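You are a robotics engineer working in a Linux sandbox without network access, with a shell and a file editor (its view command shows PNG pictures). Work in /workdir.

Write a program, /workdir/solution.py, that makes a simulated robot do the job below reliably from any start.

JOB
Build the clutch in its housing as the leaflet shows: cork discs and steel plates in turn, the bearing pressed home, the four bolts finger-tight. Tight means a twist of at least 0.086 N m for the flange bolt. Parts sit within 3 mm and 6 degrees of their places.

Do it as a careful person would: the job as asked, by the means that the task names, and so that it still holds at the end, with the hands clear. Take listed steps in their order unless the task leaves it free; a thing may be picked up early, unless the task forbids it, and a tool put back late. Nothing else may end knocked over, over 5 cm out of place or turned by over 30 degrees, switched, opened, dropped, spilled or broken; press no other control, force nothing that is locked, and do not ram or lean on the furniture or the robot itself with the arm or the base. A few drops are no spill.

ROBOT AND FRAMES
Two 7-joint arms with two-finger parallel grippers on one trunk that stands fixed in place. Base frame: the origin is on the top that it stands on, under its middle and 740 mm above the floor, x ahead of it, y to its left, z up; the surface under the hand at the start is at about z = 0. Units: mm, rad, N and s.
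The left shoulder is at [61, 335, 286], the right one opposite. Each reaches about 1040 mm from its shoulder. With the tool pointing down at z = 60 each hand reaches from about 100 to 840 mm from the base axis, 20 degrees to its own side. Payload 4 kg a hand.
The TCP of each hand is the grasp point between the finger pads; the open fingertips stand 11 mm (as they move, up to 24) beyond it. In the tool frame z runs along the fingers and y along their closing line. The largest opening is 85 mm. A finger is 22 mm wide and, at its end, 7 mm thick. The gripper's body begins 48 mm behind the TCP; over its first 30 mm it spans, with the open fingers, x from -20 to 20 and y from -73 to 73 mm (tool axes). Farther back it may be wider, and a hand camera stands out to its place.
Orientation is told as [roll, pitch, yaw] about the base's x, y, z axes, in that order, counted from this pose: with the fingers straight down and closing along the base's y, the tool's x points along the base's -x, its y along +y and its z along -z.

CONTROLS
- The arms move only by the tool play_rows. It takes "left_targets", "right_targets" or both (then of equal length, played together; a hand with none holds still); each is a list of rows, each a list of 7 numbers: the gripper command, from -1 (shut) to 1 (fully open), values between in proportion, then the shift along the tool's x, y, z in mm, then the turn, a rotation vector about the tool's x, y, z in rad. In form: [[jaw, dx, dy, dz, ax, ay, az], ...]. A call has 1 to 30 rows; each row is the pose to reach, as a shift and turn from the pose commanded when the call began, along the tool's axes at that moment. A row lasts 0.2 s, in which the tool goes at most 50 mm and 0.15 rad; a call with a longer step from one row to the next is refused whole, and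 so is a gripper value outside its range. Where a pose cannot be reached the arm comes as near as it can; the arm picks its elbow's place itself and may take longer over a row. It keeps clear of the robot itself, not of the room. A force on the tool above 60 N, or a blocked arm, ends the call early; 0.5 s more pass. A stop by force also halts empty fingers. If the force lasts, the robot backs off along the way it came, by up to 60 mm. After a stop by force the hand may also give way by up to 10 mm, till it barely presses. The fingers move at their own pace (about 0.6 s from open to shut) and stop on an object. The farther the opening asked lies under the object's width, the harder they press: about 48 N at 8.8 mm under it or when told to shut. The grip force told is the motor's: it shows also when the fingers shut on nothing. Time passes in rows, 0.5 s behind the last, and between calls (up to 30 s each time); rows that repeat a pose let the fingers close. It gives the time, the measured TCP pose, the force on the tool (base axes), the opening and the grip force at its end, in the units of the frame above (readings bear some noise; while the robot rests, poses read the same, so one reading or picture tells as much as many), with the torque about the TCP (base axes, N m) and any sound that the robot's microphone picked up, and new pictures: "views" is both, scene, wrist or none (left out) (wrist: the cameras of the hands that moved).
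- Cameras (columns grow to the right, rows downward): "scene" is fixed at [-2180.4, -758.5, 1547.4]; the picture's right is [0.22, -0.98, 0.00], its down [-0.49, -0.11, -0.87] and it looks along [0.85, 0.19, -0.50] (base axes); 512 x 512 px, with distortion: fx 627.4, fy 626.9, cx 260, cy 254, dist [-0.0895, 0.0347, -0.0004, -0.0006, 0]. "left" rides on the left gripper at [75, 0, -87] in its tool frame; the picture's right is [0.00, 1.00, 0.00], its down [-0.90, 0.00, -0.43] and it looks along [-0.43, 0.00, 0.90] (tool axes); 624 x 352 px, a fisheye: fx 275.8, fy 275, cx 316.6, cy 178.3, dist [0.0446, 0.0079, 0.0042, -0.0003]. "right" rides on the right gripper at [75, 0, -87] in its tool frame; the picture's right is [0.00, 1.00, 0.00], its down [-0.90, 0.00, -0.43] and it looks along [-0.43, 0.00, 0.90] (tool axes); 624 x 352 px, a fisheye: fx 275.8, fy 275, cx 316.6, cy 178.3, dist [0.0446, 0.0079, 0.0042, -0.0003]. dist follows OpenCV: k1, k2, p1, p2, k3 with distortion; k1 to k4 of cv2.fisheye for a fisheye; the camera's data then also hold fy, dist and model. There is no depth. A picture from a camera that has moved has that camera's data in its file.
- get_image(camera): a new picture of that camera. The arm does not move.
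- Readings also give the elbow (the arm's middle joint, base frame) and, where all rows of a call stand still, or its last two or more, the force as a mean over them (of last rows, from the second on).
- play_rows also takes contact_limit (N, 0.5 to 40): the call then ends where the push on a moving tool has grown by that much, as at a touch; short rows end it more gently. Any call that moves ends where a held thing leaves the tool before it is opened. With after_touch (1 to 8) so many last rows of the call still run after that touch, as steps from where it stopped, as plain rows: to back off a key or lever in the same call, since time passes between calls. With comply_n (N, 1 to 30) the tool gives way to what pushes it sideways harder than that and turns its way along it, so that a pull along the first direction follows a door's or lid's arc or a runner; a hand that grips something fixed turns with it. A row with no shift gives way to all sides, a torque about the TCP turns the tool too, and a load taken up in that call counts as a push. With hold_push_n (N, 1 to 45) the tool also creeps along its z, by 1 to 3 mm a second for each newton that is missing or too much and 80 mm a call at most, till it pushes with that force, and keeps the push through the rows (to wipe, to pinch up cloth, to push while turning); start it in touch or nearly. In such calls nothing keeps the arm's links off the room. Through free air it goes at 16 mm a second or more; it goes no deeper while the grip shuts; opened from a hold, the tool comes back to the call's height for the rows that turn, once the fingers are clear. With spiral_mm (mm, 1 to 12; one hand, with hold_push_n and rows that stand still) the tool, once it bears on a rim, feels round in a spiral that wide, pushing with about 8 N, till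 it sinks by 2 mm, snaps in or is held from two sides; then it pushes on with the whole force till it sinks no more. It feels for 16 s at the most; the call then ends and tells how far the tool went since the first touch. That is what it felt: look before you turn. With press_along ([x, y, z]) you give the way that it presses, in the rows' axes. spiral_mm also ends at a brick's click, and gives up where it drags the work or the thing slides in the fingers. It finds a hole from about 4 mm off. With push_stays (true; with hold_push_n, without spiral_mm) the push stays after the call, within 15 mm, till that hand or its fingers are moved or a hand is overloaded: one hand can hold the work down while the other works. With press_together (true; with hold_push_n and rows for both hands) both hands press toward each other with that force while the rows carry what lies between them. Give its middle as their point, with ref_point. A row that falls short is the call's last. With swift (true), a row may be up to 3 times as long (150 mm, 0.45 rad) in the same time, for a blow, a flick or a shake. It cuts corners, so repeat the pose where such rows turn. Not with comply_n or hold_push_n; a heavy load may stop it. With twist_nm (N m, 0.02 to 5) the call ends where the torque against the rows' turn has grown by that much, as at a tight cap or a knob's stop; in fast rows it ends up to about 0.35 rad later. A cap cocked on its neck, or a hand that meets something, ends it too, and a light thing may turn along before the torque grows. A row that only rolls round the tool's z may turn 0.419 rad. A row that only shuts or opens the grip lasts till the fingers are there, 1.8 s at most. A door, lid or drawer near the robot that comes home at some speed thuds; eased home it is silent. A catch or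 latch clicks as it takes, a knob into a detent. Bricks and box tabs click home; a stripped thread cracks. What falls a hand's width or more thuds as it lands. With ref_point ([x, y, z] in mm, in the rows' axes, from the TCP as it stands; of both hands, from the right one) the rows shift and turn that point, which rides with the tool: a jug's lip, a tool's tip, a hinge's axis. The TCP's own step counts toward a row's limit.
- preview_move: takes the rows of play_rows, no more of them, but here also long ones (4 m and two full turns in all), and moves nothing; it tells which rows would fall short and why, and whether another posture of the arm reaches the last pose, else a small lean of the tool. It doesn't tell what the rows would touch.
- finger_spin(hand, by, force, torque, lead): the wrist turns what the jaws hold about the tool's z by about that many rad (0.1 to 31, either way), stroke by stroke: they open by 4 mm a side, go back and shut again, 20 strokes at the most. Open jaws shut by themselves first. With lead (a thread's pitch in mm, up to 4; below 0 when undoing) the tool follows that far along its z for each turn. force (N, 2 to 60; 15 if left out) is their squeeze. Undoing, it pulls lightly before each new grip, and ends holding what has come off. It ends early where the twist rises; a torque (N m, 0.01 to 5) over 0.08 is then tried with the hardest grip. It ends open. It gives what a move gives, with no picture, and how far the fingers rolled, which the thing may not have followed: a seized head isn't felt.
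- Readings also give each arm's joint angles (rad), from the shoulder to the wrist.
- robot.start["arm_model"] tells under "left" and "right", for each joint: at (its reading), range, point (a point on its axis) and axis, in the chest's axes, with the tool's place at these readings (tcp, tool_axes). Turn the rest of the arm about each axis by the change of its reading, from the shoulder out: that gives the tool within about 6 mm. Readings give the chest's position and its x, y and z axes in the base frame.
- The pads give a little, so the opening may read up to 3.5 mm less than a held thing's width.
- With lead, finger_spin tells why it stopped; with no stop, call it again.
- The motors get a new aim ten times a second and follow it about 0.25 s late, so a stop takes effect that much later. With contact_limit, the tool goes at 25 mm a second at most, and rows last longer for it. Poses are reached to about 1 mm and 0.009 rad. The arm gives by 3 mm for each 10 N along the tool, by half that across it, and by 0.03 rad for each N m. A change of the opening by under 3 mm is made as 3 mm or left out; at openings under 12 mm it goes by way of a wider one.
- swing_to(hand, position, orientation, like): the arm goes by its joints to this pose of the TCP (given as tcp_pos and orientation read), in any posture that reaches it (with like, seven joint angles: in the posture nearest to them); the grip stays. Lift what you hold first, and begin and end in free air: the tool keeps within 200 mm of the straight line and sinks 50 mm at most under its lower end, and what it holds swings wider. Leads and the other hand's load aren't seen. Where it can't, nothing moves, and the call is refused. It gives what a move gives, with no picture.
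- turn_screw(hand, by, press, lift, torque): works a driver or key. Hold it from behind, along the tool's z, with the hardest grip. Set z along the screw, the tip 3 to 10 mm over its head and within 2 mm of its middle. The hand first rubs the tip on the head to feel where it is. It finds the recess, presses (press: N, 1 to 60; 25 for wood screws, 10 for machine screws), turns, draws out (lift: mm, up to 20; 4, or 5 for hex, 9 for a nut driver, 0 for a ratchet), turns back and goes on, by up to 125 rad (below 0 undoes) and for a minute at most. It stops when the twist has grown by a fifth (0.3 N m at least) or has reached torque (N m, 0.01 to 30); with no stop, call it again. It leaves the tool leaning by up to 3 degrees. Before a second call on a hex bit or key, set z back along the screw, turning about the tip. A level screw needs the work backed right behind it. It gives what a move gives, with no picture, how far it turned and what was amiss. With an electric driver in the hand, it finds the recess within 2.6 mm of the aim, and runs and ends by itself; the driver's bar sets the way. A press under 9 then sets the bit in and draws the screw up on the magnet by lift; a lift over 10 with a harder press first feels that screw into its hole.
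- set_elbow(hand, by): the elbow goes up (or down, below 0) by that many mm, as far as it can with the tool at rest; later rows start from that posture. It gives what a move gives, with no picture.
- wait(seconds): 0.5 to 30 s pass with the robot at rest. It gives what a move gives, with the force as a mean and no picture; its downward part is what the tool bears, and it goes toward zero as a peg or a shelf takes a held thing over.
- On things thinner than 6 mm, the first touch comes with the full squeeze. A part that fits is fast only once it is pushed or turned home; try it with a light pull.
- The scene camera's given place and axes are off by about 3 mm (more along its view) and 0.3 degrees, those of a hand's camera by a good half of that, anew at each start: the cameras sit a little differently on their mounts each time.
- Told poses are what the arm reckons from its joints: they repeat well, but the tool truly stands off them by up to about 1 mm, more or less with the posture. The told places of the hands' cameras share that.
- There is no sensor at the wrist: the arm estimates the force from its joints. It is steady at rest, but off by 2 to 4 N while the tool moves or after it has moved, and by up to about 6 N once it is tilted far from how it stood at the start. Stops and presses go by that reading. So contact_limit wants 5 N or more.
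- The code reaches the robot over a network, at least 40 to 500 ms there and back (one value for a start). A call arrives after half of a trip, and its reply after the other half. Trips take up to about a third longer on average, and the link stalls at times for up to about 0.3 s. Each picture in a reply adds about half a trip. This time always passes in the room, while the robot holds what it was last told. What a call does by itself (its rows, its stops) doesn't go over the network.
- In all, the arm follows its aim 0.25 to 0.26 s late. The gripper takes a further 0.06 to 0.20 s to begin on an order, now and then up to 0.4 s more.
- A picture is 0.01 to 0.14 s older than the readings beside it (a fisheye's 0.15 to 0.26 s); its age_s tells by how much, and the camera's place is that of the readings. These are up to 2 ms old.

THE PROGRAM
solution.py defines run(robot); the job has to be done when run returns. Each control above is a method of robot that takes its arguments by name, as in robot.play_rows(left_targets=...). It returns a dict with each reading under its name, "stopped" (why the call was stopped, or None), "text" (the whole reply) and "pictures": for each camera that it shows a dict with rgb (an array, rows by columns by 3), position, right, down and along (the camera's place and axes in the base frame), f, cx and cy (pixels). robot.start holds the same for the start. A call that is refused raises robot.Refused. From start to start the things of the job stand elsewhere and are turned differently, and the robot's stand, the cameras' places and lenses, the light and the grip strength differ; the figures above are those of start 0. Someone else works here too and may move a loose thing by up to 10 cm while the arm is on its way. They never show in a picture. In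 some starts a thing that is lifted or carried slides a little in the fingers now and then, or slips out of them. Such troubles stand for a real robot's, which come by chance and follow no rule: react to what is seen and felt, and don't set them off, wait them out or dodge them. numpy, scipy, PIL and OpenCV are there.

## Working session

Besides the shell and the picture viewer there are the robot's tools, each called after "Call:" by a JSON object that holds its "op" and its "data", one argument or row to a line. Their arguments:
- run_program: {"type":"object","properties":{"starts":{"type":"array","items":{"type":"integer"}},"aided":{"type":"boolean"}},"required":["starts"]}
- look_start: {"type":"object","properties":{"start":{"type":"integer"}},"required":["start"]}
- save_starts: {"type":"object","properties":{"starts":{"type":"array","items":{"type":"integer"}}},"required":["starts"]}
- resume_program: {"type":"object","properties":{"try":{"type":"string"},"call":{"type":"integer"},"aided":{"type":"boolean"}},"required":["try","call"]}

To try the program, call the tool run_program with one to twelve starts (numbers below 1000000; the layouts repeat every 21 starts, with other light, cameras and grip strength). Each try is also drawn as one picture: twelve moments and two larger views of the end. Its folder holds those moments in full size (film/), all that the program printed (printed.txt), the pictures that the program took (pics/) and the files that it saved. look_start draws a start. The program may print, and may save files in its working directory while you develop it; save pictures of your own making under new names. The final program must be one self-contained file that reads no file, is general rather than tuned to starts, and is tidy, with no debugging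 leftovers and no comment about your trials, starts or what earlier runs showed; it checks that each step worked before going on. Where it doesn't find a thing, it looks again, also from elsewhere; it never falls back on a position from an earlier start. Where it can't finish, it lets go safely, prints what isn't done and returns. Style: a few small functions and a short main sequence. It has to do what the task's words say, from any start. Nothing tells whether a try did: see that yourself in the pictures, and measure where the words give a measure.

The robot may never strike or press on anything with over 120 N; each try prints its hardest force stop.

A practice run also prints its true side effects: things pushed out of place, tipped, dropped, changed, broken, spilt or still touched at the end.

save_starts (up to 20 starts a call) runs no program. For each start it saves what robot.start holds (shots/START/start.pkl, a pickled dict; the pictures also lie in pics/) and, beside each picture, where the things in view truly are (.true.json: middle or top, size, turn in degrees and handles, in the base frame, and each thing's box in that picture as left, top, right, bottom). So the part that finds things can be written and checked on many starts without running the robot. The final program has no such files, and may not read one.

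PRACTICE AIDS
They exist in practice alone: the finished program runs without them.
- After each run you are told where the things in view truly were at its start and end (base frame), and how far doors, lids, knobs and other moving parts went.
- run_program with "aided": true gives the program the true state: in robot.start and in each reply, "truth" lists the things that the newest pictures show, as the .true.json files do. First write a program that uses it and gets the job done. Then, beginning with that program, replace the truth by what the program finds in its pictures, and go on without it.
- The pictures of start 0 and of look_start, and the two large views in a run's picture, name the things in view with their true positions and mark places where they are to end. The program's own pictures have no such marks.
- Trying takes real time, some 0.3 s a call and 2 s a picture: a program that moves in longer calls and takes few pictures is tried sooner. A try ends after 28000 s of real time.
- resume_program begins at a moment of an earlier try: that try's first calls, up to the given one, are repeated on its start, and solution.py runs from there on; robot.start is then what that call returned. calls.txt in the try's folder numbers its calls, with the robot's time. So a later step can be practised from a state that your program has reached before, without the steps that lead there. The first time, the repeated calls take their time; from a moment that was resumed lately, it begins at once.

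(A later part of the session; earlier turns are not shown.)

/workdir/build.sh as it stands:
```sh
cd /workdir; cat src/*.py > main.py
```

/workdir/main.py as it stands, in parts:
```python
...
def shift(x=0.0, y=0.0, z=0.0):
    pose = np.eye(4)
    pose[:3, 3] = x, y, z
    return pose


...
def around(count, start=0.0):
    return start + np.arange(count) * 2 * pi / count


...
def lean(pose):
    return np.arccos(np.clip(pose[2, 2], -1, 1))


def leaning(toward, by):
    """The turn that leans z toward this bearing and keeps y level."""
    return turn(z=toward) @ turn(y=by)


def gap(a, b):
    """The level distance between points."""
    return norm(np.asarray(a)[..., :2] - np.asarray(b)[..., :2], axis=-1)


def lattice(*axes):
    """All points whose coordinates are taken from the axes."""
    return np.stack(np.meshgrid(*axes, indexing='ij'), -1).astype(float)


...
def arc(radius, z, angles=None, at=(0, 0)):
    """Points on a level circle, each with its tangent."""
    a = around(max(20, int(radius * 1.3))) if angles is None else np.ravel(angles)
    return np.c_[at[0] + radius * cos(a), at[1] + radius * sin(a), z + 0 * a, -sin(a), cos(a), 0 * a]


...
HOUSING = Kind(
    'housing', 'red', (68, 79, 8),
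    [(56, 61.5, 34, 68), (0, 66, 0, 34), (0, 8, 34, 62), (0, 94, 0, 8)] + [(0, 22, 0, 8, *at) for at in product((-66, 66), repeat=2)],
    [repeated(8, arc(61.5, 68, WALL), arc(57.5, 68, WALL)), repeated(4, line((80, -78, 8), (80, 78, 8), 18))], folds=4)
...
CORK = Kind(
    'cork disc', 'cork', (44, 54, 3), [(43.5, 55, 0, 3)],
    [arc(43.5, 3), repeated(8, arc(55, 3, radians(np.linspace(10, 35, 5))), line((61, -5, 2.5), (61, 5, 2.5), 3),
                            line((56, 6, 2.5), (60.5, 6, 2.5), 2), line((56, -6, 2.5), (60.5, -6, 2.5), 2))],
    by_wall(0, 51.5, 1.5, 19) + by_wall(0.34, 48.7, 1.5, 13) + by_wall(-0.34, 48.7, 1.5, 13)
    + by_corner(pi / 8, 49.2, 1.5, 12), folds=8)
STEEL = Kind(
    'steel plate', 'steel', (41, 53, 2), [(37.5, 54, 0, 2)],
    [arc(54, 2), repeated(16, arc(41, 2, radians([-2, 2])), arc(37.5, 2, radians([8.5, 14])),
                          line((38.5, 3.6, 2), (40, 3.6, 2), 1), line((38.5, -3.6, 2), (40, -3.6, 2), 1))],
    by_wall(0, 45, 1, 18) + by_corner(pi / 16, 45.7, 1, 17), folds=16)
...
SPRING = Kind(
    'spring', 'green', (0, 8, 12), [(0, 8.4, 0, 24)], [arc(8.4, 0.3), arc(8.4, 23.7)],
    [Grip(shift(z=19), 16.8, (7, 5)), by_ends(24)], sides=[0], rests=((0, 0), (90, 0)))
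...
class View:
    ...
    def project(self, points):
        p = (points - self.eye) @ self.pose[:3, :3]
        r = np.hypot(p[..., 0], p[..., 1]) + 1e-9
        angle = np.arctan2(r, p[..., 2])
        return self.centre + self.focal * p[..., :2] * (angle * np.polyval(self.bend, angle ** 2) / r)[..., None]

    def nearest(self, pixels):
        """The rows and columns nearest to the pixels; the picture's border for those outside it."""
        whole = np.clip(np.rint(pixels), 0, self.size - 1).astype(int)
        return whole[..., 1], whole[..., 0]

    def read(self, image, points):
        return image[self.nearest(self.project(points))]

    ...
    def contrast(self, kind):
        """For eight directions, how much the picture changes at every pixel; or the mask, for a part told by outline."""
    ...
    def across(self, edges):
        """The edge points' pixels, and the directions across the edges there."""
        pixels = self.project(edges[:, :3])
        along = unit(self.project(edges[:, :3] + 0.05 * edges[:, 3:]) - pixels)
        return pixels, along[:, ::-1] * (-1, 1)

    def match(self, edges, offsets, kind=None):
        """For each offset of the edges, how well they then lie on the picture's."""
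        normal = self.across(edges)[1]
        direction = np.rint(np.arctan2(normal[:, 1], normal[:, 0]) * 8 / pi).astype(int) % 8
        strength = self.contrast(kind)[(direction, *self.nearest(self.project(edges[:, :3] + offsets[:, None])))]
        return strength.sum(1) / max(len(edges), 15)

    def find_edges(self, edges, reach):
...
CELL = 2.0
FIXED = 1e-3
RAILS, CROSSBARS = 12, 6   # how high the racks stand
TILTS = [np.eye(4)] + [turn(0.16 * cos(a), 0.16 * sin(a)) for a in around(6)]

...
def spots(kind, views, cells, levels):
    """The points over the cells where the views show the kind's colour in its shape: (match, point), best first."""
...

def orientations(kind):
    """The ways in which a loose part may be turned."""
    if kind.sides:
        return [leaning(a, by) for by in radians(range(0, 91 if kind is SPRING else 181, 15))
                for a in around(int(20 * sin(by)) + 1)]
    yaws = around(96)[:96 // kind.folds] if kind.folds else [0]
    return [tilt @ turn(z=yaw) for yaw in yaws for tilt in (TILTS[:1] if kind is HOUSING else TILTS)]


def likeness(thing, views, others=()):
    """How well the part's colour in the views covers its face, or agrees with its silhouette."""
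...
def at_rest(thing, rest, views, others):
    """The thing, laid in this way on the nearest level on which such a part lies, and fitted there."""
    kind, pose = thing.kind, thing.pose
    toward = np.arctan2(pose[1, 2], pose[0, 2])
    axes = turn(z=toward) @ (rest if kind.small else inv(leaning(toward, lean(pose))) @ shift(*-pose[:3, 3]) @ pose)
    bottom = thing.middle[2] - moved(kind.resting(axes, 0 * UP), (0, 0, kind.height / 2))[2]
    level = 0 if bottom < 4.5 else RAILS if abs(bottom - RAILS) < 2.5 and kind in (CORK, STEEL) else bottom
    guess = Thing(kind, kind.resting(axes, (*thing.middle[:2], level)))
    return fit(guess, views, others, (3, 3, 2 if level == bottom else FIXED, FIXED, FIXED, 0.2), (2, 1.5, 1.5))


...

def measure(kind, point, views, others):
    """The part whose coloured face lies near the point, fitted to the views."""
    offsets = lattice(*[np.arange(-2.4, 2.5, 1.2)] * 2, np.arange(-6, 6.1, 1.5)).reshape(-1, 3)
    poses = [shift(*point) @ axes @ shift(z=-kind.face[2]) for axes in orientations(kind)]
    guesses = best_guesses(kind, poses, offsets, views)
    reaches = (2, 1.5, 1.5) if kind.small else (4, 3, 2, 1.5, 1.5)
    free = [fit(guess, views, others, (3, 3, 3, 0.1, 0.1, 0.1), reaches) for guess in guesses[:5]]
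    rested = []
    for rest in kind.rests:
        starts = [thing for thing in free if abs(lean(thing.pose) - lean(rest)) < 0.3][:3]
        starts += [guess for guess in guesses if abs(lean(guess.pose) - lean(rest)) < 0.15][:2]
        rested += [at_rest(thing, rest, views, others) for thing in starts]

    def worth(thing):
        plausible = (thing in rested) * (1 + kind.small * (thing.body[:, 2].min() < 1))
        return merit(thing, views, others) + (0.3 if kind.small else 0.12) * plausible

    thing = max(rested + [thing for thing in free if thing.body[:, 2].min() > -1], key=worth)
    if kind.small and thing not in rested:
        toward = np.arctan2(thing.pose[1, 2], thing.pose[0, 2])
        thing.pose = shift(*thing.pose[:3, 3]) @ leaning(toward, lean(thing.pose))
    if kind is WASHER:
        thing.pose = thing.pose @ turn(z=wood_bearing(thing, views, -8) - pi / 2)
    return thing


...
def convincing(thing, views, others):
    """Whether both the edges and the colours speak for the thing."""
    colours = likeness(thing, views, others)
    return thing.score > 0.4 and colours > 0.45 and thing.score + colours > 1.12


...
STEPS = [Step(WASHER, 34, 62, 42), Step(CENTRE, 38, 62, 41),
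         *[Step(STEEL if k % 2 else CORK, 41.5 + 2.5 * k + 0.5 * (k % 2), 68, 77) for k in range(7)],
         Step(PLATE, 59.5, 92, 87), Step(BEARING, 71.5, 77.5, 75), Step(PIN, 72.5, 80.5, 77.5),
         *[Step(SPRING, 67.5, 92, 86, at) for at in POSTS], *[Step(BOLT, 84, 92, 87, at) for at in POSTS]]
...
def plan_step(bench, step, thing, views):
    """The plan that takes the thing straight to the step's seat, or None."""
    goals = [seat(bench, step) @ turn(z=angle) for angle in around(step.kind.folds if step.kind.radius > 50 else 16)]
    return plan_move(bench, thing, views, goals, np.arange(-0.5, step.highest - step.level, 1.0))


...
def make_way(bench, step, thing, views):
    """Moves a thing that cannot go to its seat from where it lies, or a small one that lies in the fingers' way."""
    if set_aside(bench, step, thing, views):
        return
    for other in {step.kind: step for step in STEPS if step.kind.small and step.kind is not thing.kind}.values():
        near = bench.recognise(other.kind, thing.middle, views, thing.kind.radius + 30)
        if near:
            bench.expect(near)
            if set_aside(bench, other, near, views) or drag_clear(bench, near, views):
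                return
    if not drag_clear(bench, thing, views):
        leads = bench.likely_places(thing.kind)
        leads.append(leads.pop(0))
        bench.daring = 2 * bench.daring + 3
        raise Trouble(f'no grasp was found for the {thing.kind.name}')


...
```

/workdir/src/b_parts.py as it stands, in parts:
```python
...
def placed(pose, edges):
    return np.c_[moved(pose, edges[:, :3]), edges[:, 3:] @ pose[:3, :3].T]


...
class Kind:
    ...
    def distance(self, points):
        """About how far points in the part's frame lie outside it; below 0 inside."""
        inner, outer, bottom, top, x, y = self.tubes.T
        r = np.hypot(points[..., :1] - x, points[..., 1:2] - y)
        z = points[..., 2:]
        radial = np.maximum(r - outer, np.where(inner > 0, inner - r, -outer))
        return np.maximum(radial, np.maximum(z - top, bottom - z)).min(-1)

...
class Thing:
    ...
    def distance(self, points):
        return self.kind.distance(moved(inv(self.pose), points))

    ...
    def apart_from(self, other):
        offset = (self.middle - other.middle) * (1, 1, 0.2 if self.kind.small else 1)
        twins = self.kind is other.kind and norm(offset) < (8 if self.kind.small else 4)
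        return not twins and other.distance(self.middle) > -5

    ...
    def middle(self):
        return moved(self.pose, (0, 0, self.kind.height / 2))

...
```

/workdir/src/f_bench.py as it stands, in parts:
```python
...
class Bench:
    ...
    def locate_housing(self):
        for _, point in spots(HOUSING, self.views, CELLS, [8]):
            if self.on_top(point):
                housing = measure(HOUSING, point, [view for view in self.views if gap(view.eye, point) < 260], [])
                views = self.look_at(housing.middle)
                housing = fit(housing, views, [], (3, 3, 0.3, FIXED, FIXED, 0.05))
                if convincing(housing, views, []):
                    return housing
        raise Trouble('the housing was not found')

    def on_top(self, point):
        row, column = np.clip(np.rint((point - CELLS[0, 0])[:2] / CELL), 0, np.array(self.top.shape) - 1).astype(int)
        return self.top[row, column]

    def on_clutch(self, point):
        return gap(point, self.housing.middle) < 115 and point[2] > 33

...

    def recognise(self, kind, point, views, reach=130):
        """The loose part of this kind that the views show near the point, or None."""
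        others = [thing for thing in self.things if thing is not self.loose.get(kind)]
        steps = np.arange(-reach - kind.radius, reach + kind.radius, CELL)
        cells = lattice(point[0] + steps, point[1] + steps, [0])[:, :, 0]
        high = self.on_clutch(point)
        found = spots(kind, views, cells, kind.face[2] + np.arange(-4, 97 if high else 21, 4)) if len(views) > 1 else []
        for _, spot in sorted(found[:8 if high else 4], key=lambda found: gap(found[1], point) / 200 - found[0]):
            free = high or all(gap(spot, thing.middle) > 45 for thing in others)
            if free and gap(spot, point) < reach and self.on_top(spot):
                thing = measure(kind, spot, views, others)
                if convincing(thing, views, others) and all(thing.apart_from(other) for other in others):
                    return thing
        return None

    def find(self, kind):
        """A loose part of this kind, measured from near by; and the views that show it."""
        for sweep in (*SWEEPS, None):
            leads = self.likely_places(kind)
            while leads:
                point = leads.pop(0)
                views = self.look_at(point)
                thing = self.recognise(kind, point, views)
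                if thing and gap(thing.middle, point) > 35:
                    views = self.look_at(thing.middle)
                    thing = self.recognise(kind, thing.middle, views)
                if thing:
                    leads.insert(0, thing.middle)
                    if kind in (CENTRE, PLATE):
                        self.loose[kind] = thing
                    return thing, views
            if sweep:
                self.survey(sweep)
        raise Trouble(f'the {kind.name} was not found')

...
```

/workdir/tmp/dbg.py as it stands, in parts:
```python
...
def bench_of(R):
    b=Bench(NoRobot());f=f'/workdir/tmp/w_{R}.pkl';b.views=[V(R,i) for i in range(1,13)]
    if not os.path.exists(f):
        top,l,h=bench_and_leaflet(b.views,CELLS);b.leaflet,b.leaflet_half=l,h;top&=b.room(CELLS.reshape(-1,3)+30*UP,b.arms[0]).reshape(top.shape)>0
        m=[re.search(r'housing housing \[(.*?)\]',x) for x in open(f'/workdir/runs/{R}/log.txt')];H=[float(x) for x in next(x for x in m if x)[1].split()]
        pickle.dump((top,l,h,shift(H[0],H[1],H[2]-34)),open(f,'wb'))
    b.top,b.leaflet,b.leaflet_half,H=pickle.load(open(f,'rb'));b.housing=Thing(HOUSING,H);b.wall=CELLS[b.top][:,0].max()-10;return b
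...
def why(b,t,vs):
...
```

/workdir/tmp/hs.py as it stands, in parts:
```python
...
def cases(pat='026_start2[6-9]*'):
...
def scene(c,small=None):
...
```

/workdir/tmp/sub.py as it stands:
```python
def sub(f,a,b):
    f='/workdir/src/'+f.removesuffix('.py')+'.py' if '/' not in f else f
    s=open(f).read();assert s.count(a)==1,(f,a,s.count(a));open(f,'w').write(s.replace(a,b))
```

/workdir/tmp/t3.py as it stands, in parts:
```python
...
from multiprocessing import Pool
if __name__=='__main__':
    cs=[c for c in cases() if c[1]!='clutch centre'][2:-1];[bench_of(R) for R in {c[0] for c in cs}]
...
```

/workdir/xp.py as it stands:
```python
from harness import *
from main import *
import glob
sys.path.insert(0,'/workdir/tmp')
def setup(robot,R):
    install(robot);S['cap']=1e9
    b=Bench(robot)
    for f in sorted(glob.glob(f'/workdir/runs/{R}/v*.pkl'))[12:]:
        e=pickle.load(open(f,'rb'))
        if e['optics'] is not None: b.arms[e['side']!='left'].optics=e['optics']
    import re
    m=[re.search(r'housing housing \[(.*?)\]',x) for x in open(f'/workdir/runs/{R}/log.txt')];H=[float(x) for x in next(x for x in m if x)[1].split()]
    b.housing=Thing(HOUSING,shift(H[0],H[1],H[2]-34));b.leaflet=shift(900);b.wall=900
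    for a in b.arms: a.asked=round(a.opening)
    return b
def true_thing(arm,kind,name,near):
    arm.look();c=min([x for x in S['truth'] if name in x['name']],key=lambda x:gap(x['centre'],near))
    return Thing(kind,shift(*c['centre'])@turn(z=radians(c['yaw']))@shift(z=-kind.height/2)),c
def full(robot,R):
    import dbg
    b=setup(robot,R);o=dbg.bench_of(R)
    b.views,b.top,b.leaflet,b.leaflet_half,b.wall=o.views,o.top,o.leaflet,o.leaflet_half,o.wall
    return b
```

```bash
cd /workdir/tmp; cat > e.py <<'E'
from sub import sub
sub('c_view','''    def match(self, edges, offsets, kind=None):
        """For each offset of the edges, how well they then lie on the picture's."""
        normal = self.across(edges)[1]
        direction = np.rint(np.arctan2(normal[:, 1], normal[:, 0]) * 8 / pi).astype(int) % 8
        strength = self.contrast(kind)[(direction, *self.nearest(self.project(edges[:, :3] + offsets[:, None])))]
        return strength.sum(1) / max(len(edges), 15)
''','''    def directions(self, edges):
        """Which of the eight directions runs across each edge."""
        normal = self.across(edges)[1]
        return np.rint(np.arctan2(normal[:, 1], normal[:, 0]) * 8 / pi).astype(int) % 8

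    def match(self, edges, offsets, kind=None):
        """For each offset of the edges, how well they then lie on the picture's."""
        rows, columns = self.nearest(self.project(edges[:, :3] + offsets[:, None]))
        return self.contrast(kind)[self.directions(edges), rows, columns].sum(1) / max(len(edges), 15)

    def ridges(self, points):
        """For eight directions, how plainly an edge runs across that direction at each point."""
        sharp = np.clip(self.contrast(None) - np.roll(self.contrast(None), 4, 0), 0, 4) * ~self.blind
        rows, columns = self.nearest(self.project(points))
        return np.array([cv2.dilate(np.uint8(8 * image), np.ones((3, 3)))[rows, columns] for image in sharp])
''')
sub('d_find','''def orientations(kind):''','''def by_rims(kind, point, views):
    """The poses of a large part's face near the point, leaning any way, at which its rims best lie on the views' edges."""
    margin, size, corner = 29, (110, 110, 48), np.r_[point[:2] - 55 * CELL, 0]
    ridges = [view.ridges(corner + CELL * lattice(*[np.arange(-margin, n + margin) for n in size])) for view in views]
    rims = np.vstack([arc(radius, top, around(int(radius / 3) + 6))
                      for *radii, _, top, aside, _ in kind.tubes for radius in radii if radius > 10 and not aside])
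    guesses, found = [], []
    for axes in [leaning(a, by) for by in np.arange(0, 1.2, 0.12) for a in around(int(50 * sin(by)) + 1)]:
        edges, total = placed(axes @ shift(z=-kind.face[2]), rims), np.zeros(size, np.uint16)
        for view, ridge in zip(views, ridges):
            cells = np.rint(edges[:, :3] / CELL).astype(int) + margin
            for direction, (i, j, k) in zip(view.directions(placed(shift(*point), edges)), cells):
                total += ridge[direction, i:i + size[0], j:j + size[1], k:k + size[2]]
        guesses.append((total.max(), shift(*corner + CELL * np.array(np.unravel_index(total.argmax(), size))) @ axes))
    for _, pose in sorted(guesses, key=first, reverse=True):
        if all(norm(pose[:3, 3] - other[:3, 3]) > 10 for other in found):
            found.append(pose)
    return found[:8]


def orientations(kind):''')
sub('d_find','''    level = 0 if bottom < 4.5 else RAILS if abs(bottom - RAILS) < 2.5 and kind in (CORK, STEEL) else bottom
''','''    levels = [(0, 4.5), (RAILS, 2.5 * (kind in (CORK, STEEL))), (CLUTCH_TOP, 6 * kind.small)]
    level = next((level for level, within in levels if abs(max(bottom, 0) - level) < within), bottom)
''')
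sub('d_find','RAILS, CROSSBARS = 12, 6   # how high the racks stand\n','RAILS, CROSSBARS, CLUTCH_TOP = 12, 6, 68.5   # the heights of the racks and of the spring plate once it is in\n')
sub('d_find','''def measure(kind, point, views, others):
    """The part whose coloured face lies near the point, fitted to the views."""''','''def measure(kind, face, views, others):
    """The part whose coloured face has roughly this pose, fitted to the views."""''')
sub('d_find','poses = [shift(*point) @ axes @','poses = [face @ axes @')
sub('f_bench','measure(HOUSING, point,','measure(HOUSING, shift(*point),')
s=open('/workdir/src/f_bench.py').read();i=s.index('    def recognise(');j=s.index('    def find(')
s=s[:i]+'''    def sightings(self, kind, point, views, reach):
        """Rough poses of such a part's face near the point: by its colour, and near the housing by its rims too."""
        steps = np.arange(-reach - kind.radius, reach + kind.radius, CELL)
        cells = lattice(point[0] + steps, point[1] + steps, [0])[:, :, 0]
        high = self.on_clutch(point)
        if kind.small or not high:
            found = spots(kind, views, cells, kind.face[2] + np.arange(-4, 97 if high else 21, 4))[:8 if high else 4]
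            for _, spot in sorted(found, key=lambda found: gap(found[1], point) / 200 - found[0]):
                if high or all(gap(spot, thing.middle) > 45 for thing in self.things if thing is not self.loose.get(kind)):
                    yield shift(*spot)
        if not kind.small and gap(point, self.housing.middle) < 170:
            yield from by_rims(kind, point, views)

    def recognise(self, kind, point, views, reach=130):
        """The loose part of this kind that the views show near the point, or None."""
        others = [thing for thing in self.things if thing is not self.loose.get(kind)]
        for face in self.sightings(kind, point, views, reach) if len(views) > 1 else ():
            if gap(face[:3, 3], point) < reach and self.on_top(face[:3, 3]):
                thing = measure(kind, face, views, others)
                if convincing(thing, views, others) and all(thing.apart_from(other) for other in others):
                    return thing
        return None

'''+s[j:]
open('/workdir/src/f_bench.py','w').write(s)
sub('h_job','''{step.kind: step for step in STEPS if step.kind.small and step.kind is not thing.kind}.values():''','''{step.kind: step for step in STEPS[len(bench.built):] if step.kind.small and step.kind is not thing.kind}.values():''')
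E
python3 e.py; cd ..; sh build.sh; cd tmp; cat > t4.py <<'E'
from hs import *
def one(c):
    b,k,p,vs,T=scene(c);t0=time.process_time();t=b.recognise(k,p,vs);dt=time.process_time()-t0
    steps=STEPS[1:2]+STEPS[9:] if c[0][:3]=='026' and int(c[0][9:])>272 else STEPS
    pl=t and plan_step(b,steps[c[4]],t,vs)
    return f"{c[0][9:]} {k.name} {T and (T['centre'],T['tilt'])} -> {t and (t.middle.round(1),round(np.degrees(lean(t.pose))),round(t.score,2),round(likeness(t,vs,b.things),2))} {dt:.0f}s plan {pl and round(pl.cost,1)}".replace('np.float64','')
from multiprocessing import Pool
if __name__=='__main__':
    cs=cases()+[('026_start292','spring',np.array([281,-207,70.]),[235,236,237],7,90),('026_start293','spring',np.array([287,-178,70.]),[90,91,92],4,90)]
    [bench_of(R) for R in {c[0] for c in cs}]
    for r in Pool(2).imap(one,cs): print(r,flush=True)
E
timeout 570 python3 t4.py
```

```text
264 thrust washer ([293.0, -72.0, 36.0], 0) -> (array([293.6, -72.3,  35.3]), 0, (0.92), (0.98)) 9s plan None
265 thrust washer None -> (array([308.7, -12.5,  36. ]), 0, (0.94), (1.0)) 9s plan None
267 clutch centre ([306.0, -195.0, 95.0], 0) -> (array([ 306. , -195.2,   94.4]), 0, (0.85), (0.85)) 26s plan 0.7
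269 thrust washer ([261.0, 28.0, 36.0], 0) -> (array([261.2,  28.9,  35.2]), 0, (0.92), (1.0)) 9s plan None
269 cork disc ([312.0, 32.0, 58.0], 54) -> (array([310.6,  31.7,  56.2]), 56, (0.62), (0.83)) 15s plan 3.3
269 steel plate ([152.0, -5.0, 5.0], 5) -> None 30s plan None
269 cork disc ([268.0, 7.0, 69.0], 4) -> (array([268.4,   8.1,  69.3]), 4, (0.71), (0.7)) 15s plan 1.6
269 steel plate ([260.0, 21.0, 82.0], 18) -> (array([260.1,  20.8,  81.5]), 18, (0.91), (1.0)) 13s plan 1.7
269 cork disc ([262.0, 4.0, 69.0], 1) -> (array([262.6,   5.4,  68.1]), 0, (0.64), (0.59)) 15s plan 1.6
286 clutch centre ([286.0, 30.0, 95.0], 0) -> (array([285.7,  29.6,  94.6]), 0, (0.9), (0.9)) 25s plan 0.8
286 spring plate ([346.0, 60.0, 45.0], 47) -> (array([275.7,   0.6,  37.4]), 6, (0.78), (1.0)) 17s plan None
288 spring plate ([287.0, -195.0, 97.0], 0) -> (array([ 286.5, -194.2,   96.2]), 0, (0.87), (0.79)) 16s plan 0.7
292 spring ([271.0, -235.0, 76.0], 90) -> (array([ 271. , -234.5,   76.9]), 90, (0.51), (0.7)) 3s plan None
293 spring ([278.0, -170.0, 76.0], 90) -> (array([ 278. , -170.1,   76.9]), 90, (0.54), (0.74)) 2s plan None
```

```bash
cd /workdir/tmp; cat > e.py <<'E'
from sub import sub
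sub('b_parts','''other.distance(self.middle) > -5''','''(other.distance(self.body) < -1).mean() < 0.15''')
E
python3 e.py; cd ..; sh build.sh; cd tmp; cat > t5.py <<'E'
from hs import *
for c in [c for c in cases() if c[1]=='spring plate' or c[3][0]==74]+[('026_start292','spring',np.array([281,-207,70.]),[235,236,237],7,90),('026_start293','spring',np.array([287,-178,70.]),[90,91,92],4,90)]:
    b,k,p,vs,T=scene(c);t=b.recognise(k,p,vs)
    print(c[0],t and t.middle,t and [round((o.distance(t.body)<-1).mean(),2) for o in b.things],t and why(b,t,vs))
    if k is SPRING: print([ (o.kind.name,o.middle.round()) for o in b.built],t.pose[:3,2])
E
timeout 570 python3 t5.py | sed 's/np.float64//g'
```

```text
026_start269 [310.61  31.69  56.23] [(0.01), (0.0), (0.0)] {('left', 19, 'body'): 124, ('left', 19, 'self'): 50, ('right', 19, 'self'): 16, ('right', 19, 'body'): 18, ('left', 13, 'body'): 315, ('right', 13, 'body'): 69, ('left', 13, 'self'): 64, ('right', 13, 'self'): 22, ('left', 12, 'body'): 18, ('left', 12, 'ok'): 5, ('left', 12, 'clutter'): 2, ('right', 12, 'body'): 12, ('right', 12, 'ok'): 2}
026_start286 [345.39  58.74  45.59] [(0.0), (0.0)] {('left', 29, 'ok'): 40, ('right', 29, 'body'): 6, ('left', 29, 'clutter'): 5, ('right', 29, 'ok'): 15, ('left', 29, 'self'): 48, ('right', 29, 'self'): 14, ('left', 29, 'body'): 4, ('left', 29, 'over'): 3}
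026_start288 [ 286.48 -194.2    96.17] [(0.0), (0.0)] {('left', 29, 'ok'): 104, ('right', 29, 'ok'): 84, ('right', 29, 'over'): 8, ('right', 29, 'body'): 4}
026_start292 [ 271.02 -234.51   76.9 ] [(0.0), (0.0), (0.0), (0.0), (0.0), (0.0), (0.0), (0.0)] {('right', 16.8, 'body'): 1540, ('left', 16.8, 'body'): 1190, ('left', 24, 'body'): 1440, ('right', 24, 'body'): 48}
[('clutch centre', array([ 276., -200.,   65.])), ('spring plate', array([ 276., -200.,   68.])), ('bearing', array([ 276., -200.,   76.])), ('lifter pin', array([ 276., -200.,   81.])), ('spring', array([ 293., -183.,   80.])), ('spring', array([ 259., -217.,   80.])), ('spring', array([ 259., -183.,   80.]))] [-0.75  0.66 -0.  ]
026_start293 [ 278.02 -170.08   76.9 ] [(0.0), (0.0), (0.0), (0.0), (0.0)] {('left', 16.8, 'body'): 1250, ('right', 16.8, 'body'): 1566, ('left', 24, 'body'): 1256, ('right', 24, 'body'): 896}
[('clutch centre', array([ 276., -200.,   65.])), ('spring plate', array([ 276., -200.,   68.])), ('bearing', array([ 276., -200.,   76.])), ('lifter pin', array([ 276., -200.,   81.]))] [ 0.89 -0.45 -0.  ]
```

```bash
cd /workdir; ls; wc -l src/*.py; cat solution.py; cat harness.py
```

```text
__pycache__
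build.sh
dev.py
exp.py
harness.py
lab.py
lg
main.py
old
pics
runs
shots
solution.py
src
start0
tmp
xp.py
  108 src/a_geometry.py
  176 src/b_parts.py
  221 src/c_view.py
  214 src/d_find.py
  177 src/e_arm.py
  225 src/f_bench.py
  118 src/g_plan.py
  348 src/h_job.py
 1587 total
run 026: 231+ bench pinch; 252+ ring drops on clutch; 273+ small drops on clutch. Full 12-batch = 2.7 real h (bolt threads are slow), without bolts 40 min
import sys,os;sys.path.insert(0,'/workdir')
from xp import *
chatty()
@guarded
def run(robot):
    b=full(robot,'026_start243');b.leads[STEEL]=[np.array([637,226,1.])]
    for st,n in ((STEPS[3],7),):
        for k in range(n):
            try:
                t,v=b.find(st.kind);b.put_aside=b.put_aside[-2:];M.set_aside(b,st,t,v)
            except Trouble as e: M.free_hands(b)
"""Development harness: logs what main.py does (not part of the final program)."""
import sys,pickle,time,traceback
sys.path.insert(0,'/workdir')
import numpy as np
np.set_printoptions(precision=2,suppress=True,linewidth=200)
import main as M
LOG=open('log.txt','a',buffering=1)
S={'n':0,'robot':None,'clock':0,'truth':None}
def log(*a): print(f"[{S['clock']:.0f}]",*a,file=LOG)
def desc(t):
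    if t is None: return 'None'
    T=t.pose;return f'{t.kind.name} {t.middle.round(1)} lean {np.degrees(M.lean(T)):.1f} yaw {np.degrees(np.arctan2(T[1,0],T[0,0])):.1f} s{t.score:.2f}'
def install(robot):
    S['robot']=robot
    call=M.Arm.call
    def call2(self,control,**a):
        r=call(self,control,**a);S['clock']=self.reply['clock']
        odd=[l[:200] for l in self.reply['text'].split('\n') if 'heard' in l or 'out of reach' in l or 'short' in l or 'spiral' in l or 'first touch' in l]
        if S['clock']>S.get('cap',3500): raise SystemError('clock cap')
        if self.reply['stopped'] or odd: log('   !',self.side,self.reply['stopped'],odd,'p',self.reading('tcp_pos'),'F',self.reading('force'),'w',self.opening)
        return r
    M.Arm.call=call2
    def picture(self):
        r=self.robot.get_image(camera=self.side);p=r['pictures'][self.side];S['n']+=1;p['n']=S['n'];S['truth']=r.get('truth')
        q={k:v for k,v in p.items() if k!='rgb'}
        import cv2
        q['png']=cv2.imencode('.png',np.asarray(p['rgb']))[1]
        pickle.dump(dict(pic=q,tool=self.pose,opening=self.opening,optics=self.optics,side=self.side,truth=r.get('truth'),joints=self.joints),open(f"v{S['n']:03d}.pkl",'wb'))
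        remember();return p
    M.Arm.picture=picture
def true_near(t):
    best=None
    for x in S['truth'] or []:
        if t.kind.name.split()[-1] in x['name'] and (t.kind.name!='spring' or 'plate' not in x['name']) and (t.kind.name[:5]!='steel' or 'steel' in x['name']) and (t.kind.name!='spring plate' or 'spring' in x['name']):
            d=np.linalg.norm(np.array(x['centre'])-t.middle)
            if best is None or d<best[0]: best=d,x
    return f"TRUE {best[1]['centre']} yaw {best[1].get('yaw')} tilt {best[1].get('tilt')}" if best else ''
def guarded(f):
    def g(robot):
        install(robot)
        try: f(robot)
        except SystemError: log('CLOCK CAP')
        except Exception: log(traceback.format_exc());print('CRASH',traceback.format_exc()[-300:])
    return g
ALL={}
def remember():
    for x in S['truth'] or []:
        for k in [k for k in ALL if k[0]==x['name'] and np.linalg.norm(np.array(k[1])-x['centre'])<6]: del ALL[k]
        ALL[(x['name'],tuple(x['centre']))]=x
def tdesc(T): return f"tilt{np.degrees(np.arccos(np.clip(-T[2,2],-1,1))):.0f}{'u' if T[2,0]<-.1 else ''}"
def wrap(owner,name,before=None,after=None):
    f=getattr(owner,name)
    def g(*a,**k):
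        if before: before(*a,**k)
        t0=time.process_time()
        try: r=f(*a,**k)
        except M.Trouble as e:
            if not getattr(e,'told',0): e.told=1;log('TROUBLE in',name,e,S.get('shut') if 'missed' in str(e) else '')
            raise
        S['dt']=time.process_time()-t0
        if after: after(r,*a,**k)
        return r
    setattr(owner,name,g)
def st(T): s=M.step_between(np.eye(4),T);return f'{s[:3].round(1)} {np.degrees(s[3:]).round(1)}'
def chatty():
    wrap(M,'build_in',lambda b,s:log('=== build',s.kind.name,s.level,'built',len(b.built),f'cpu {time.process_time():.0f}'))
    wrap(M,'lies_free',lambda b,k:log('=== lies free',k.kind.name));M.print=lambda *a:(log('PRINT',*a),'again' in a[0] or print(*a))
    wrap(M,'set_aside',lambda b,s,t,v:log('set aside',desc(t)))
    wrap(M.Bench,'survey',lambda b,s:log('survey',S['n']+1))
    wrap(M.Bench,'locate_housing',None,lambda r,b:log('housing',desc(r)))
    wrap(M.Bench,'recognise',None,lambda r,b,k,p,v,*a,**kk:log(' recognise',k.name,np.round(p),[x.picture['n'] for x in v],desc(r),true_near(r) if r else '',f"{S['dt']:.1f}s") if r or len(a)==0 else 0)
    wrap(M,'plan_move',None,lambda p,b,t,*a:log(' plan',f"{p.arm.side} w{p.grasp.width} o{p.opening} tip{M.lowest(p.arm.shape(p.start@p.grasp.tool,None,p.grasp.width)):.1f} {tdesc(p.start@p.grasp.tool)}>{tdesc(p.end@p.grasp.tool)} end{p.end[:3,3].round(1)} c{p.cost:.1f}" if p else None,f"{S['dt']:.1f}s"))
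    wrap(M,'pick_up',None,lambda r,b,t,p:log(' picked v',S['n'],'w',p.arm.opening))
    def b4(arm): S['load']=arm.load.pose
    def aft(r,arm):
        t=M.Thing(arm.load.kind,arm.pose@arm.load.pose,arm.load.score)
        log('  load v',S['n'],'w',arm.opening,st(np.linalg.inv(S['load'])@arm.load.pose),desc(t),true_near(t))
    wrap(M,'look_at_load',b4,aft)
    wrap(M,'clutch_as_seen',None,lambda r,b,*a,**k:log('  clutch v',S['n'],st(np.linalg.inv(b.housing.pose)@r@b.housing.pose)))
    wrap(M,'let_go',lambda b,arm:log('  let go at',desc(M.Thing(arm.load.kind,arm.pose@arm.load.pose)),'F',arm.reading('force')))
    wrap(M,'over_seat',None,lambda r,h,*a:log('  seat v',S['n'],desc(r),true_near(r or h),f"{S['dt']:.1f}s"))
    wrap(M,'rub_in',lambda b,h,o:log('  RUB'))
    wrap(M,'is_home',None,lambda r,b,s:log(' HOME' if r else ' NOT HOME'))
    wrap(M,'put_down',None,lambda r,b,p,T:log(' put down',T[:3,3].round()))
    for n in('press_home','tighten'): wrap(M,n,lambda b,t,n=n:log('=== ',n),lambda r,b,t,n=n:log(n,'done'))
    wrap(M,'persist',None,lambda r,*a:r or log('GAVE UP',a[1].__name__));wrap(M,'free_hands',lambda b:[log('  FREE',a.side,a.holds,desc(a.carried)) for a in b.arms if a.load]);wrap(M.Bench,'find');wrap(M,'put_in')
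TRUEZ={'thrust washer':36,'clutch centre':65,'spring plate':69.5,'bearing':76,'lifter pin':80.5,'spring':80,'flange bolt':96}
def truth_home():
    """is_home is told right by the truth, and the log says so"""
    f=M.is_home
    def g(b,s):
        r=f(b,s);home=M.Thing(s.kind,M.seat(b,s));want=home.middle+[0,0,.5]
        key=s.kind.name.split()[-1] if s.kind is not M.STEEL else 'steel'
        c=[x for x in S['truth'] or [] if key in x['name'] and (s.kind is not M.SPRING or 'plate' not in x['name']) and (s.kind is not M.PLATE or 'spring' in x['name'])]
        d=min([np.linalg.norm(np.array(x['centre'])-want) for x in c],default=99)
        if d<2.5 and not r:
            log('FALSE NOT HOME',round(d,1));b.built.append(home);b.leads[s.kind]=[p for p in b.likely_places(s.kind) if not b.on_clutch(p)];return True
        if d>3 and r: log('FALSE HOME?',round(d,1))
        return r
    M.is_home=g
def bench_first(kinds):
    f=M.build_in;done=set()
    def g(b,s):
        if s.kind in kinds and id(s) not in done:
            t,v=b.find(s.kind);M.set_aside(b,s,t,v);done.add(id(s))
        return f(b,s)
    M.build_in=g
def drops(seed,where,chance=1.0):
    """lets each part fall once: 'lift' over its place, 'clutch' near the housing"""
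    rng=np.random.default_rng(seed);f=M.put_in;done=set()
    def g(b,s,plan):
        if id(s) not in done and rng.random()<chance:
            done.add(id(s));a=plan.arm
            if where=='lift': a.reach(M.shift(z=rng.uniform(30,60))@a.pose)
            else:
                o=rng.normal(0,18,2);b.travel(a,M.shift(*o,max(s.mouth,92 if len(b.built)>1 else 68)-plan.end[2,3]+15)@plan.end@np.linalg.inv(a.load.pose))
            log('DROP',desc(a.carried));a.grip(a.span+12);raise M.Trouble('dropped on purpose')
        done.add(id(s));return f(b,s,plan)
    M.put_in=g
_grip=M.Arm.grip
def grip(self,o):
    _grip(self,o);S['shut']=self.opening if o<5 else S.get('shut')
M.Arm.grip=grip
```

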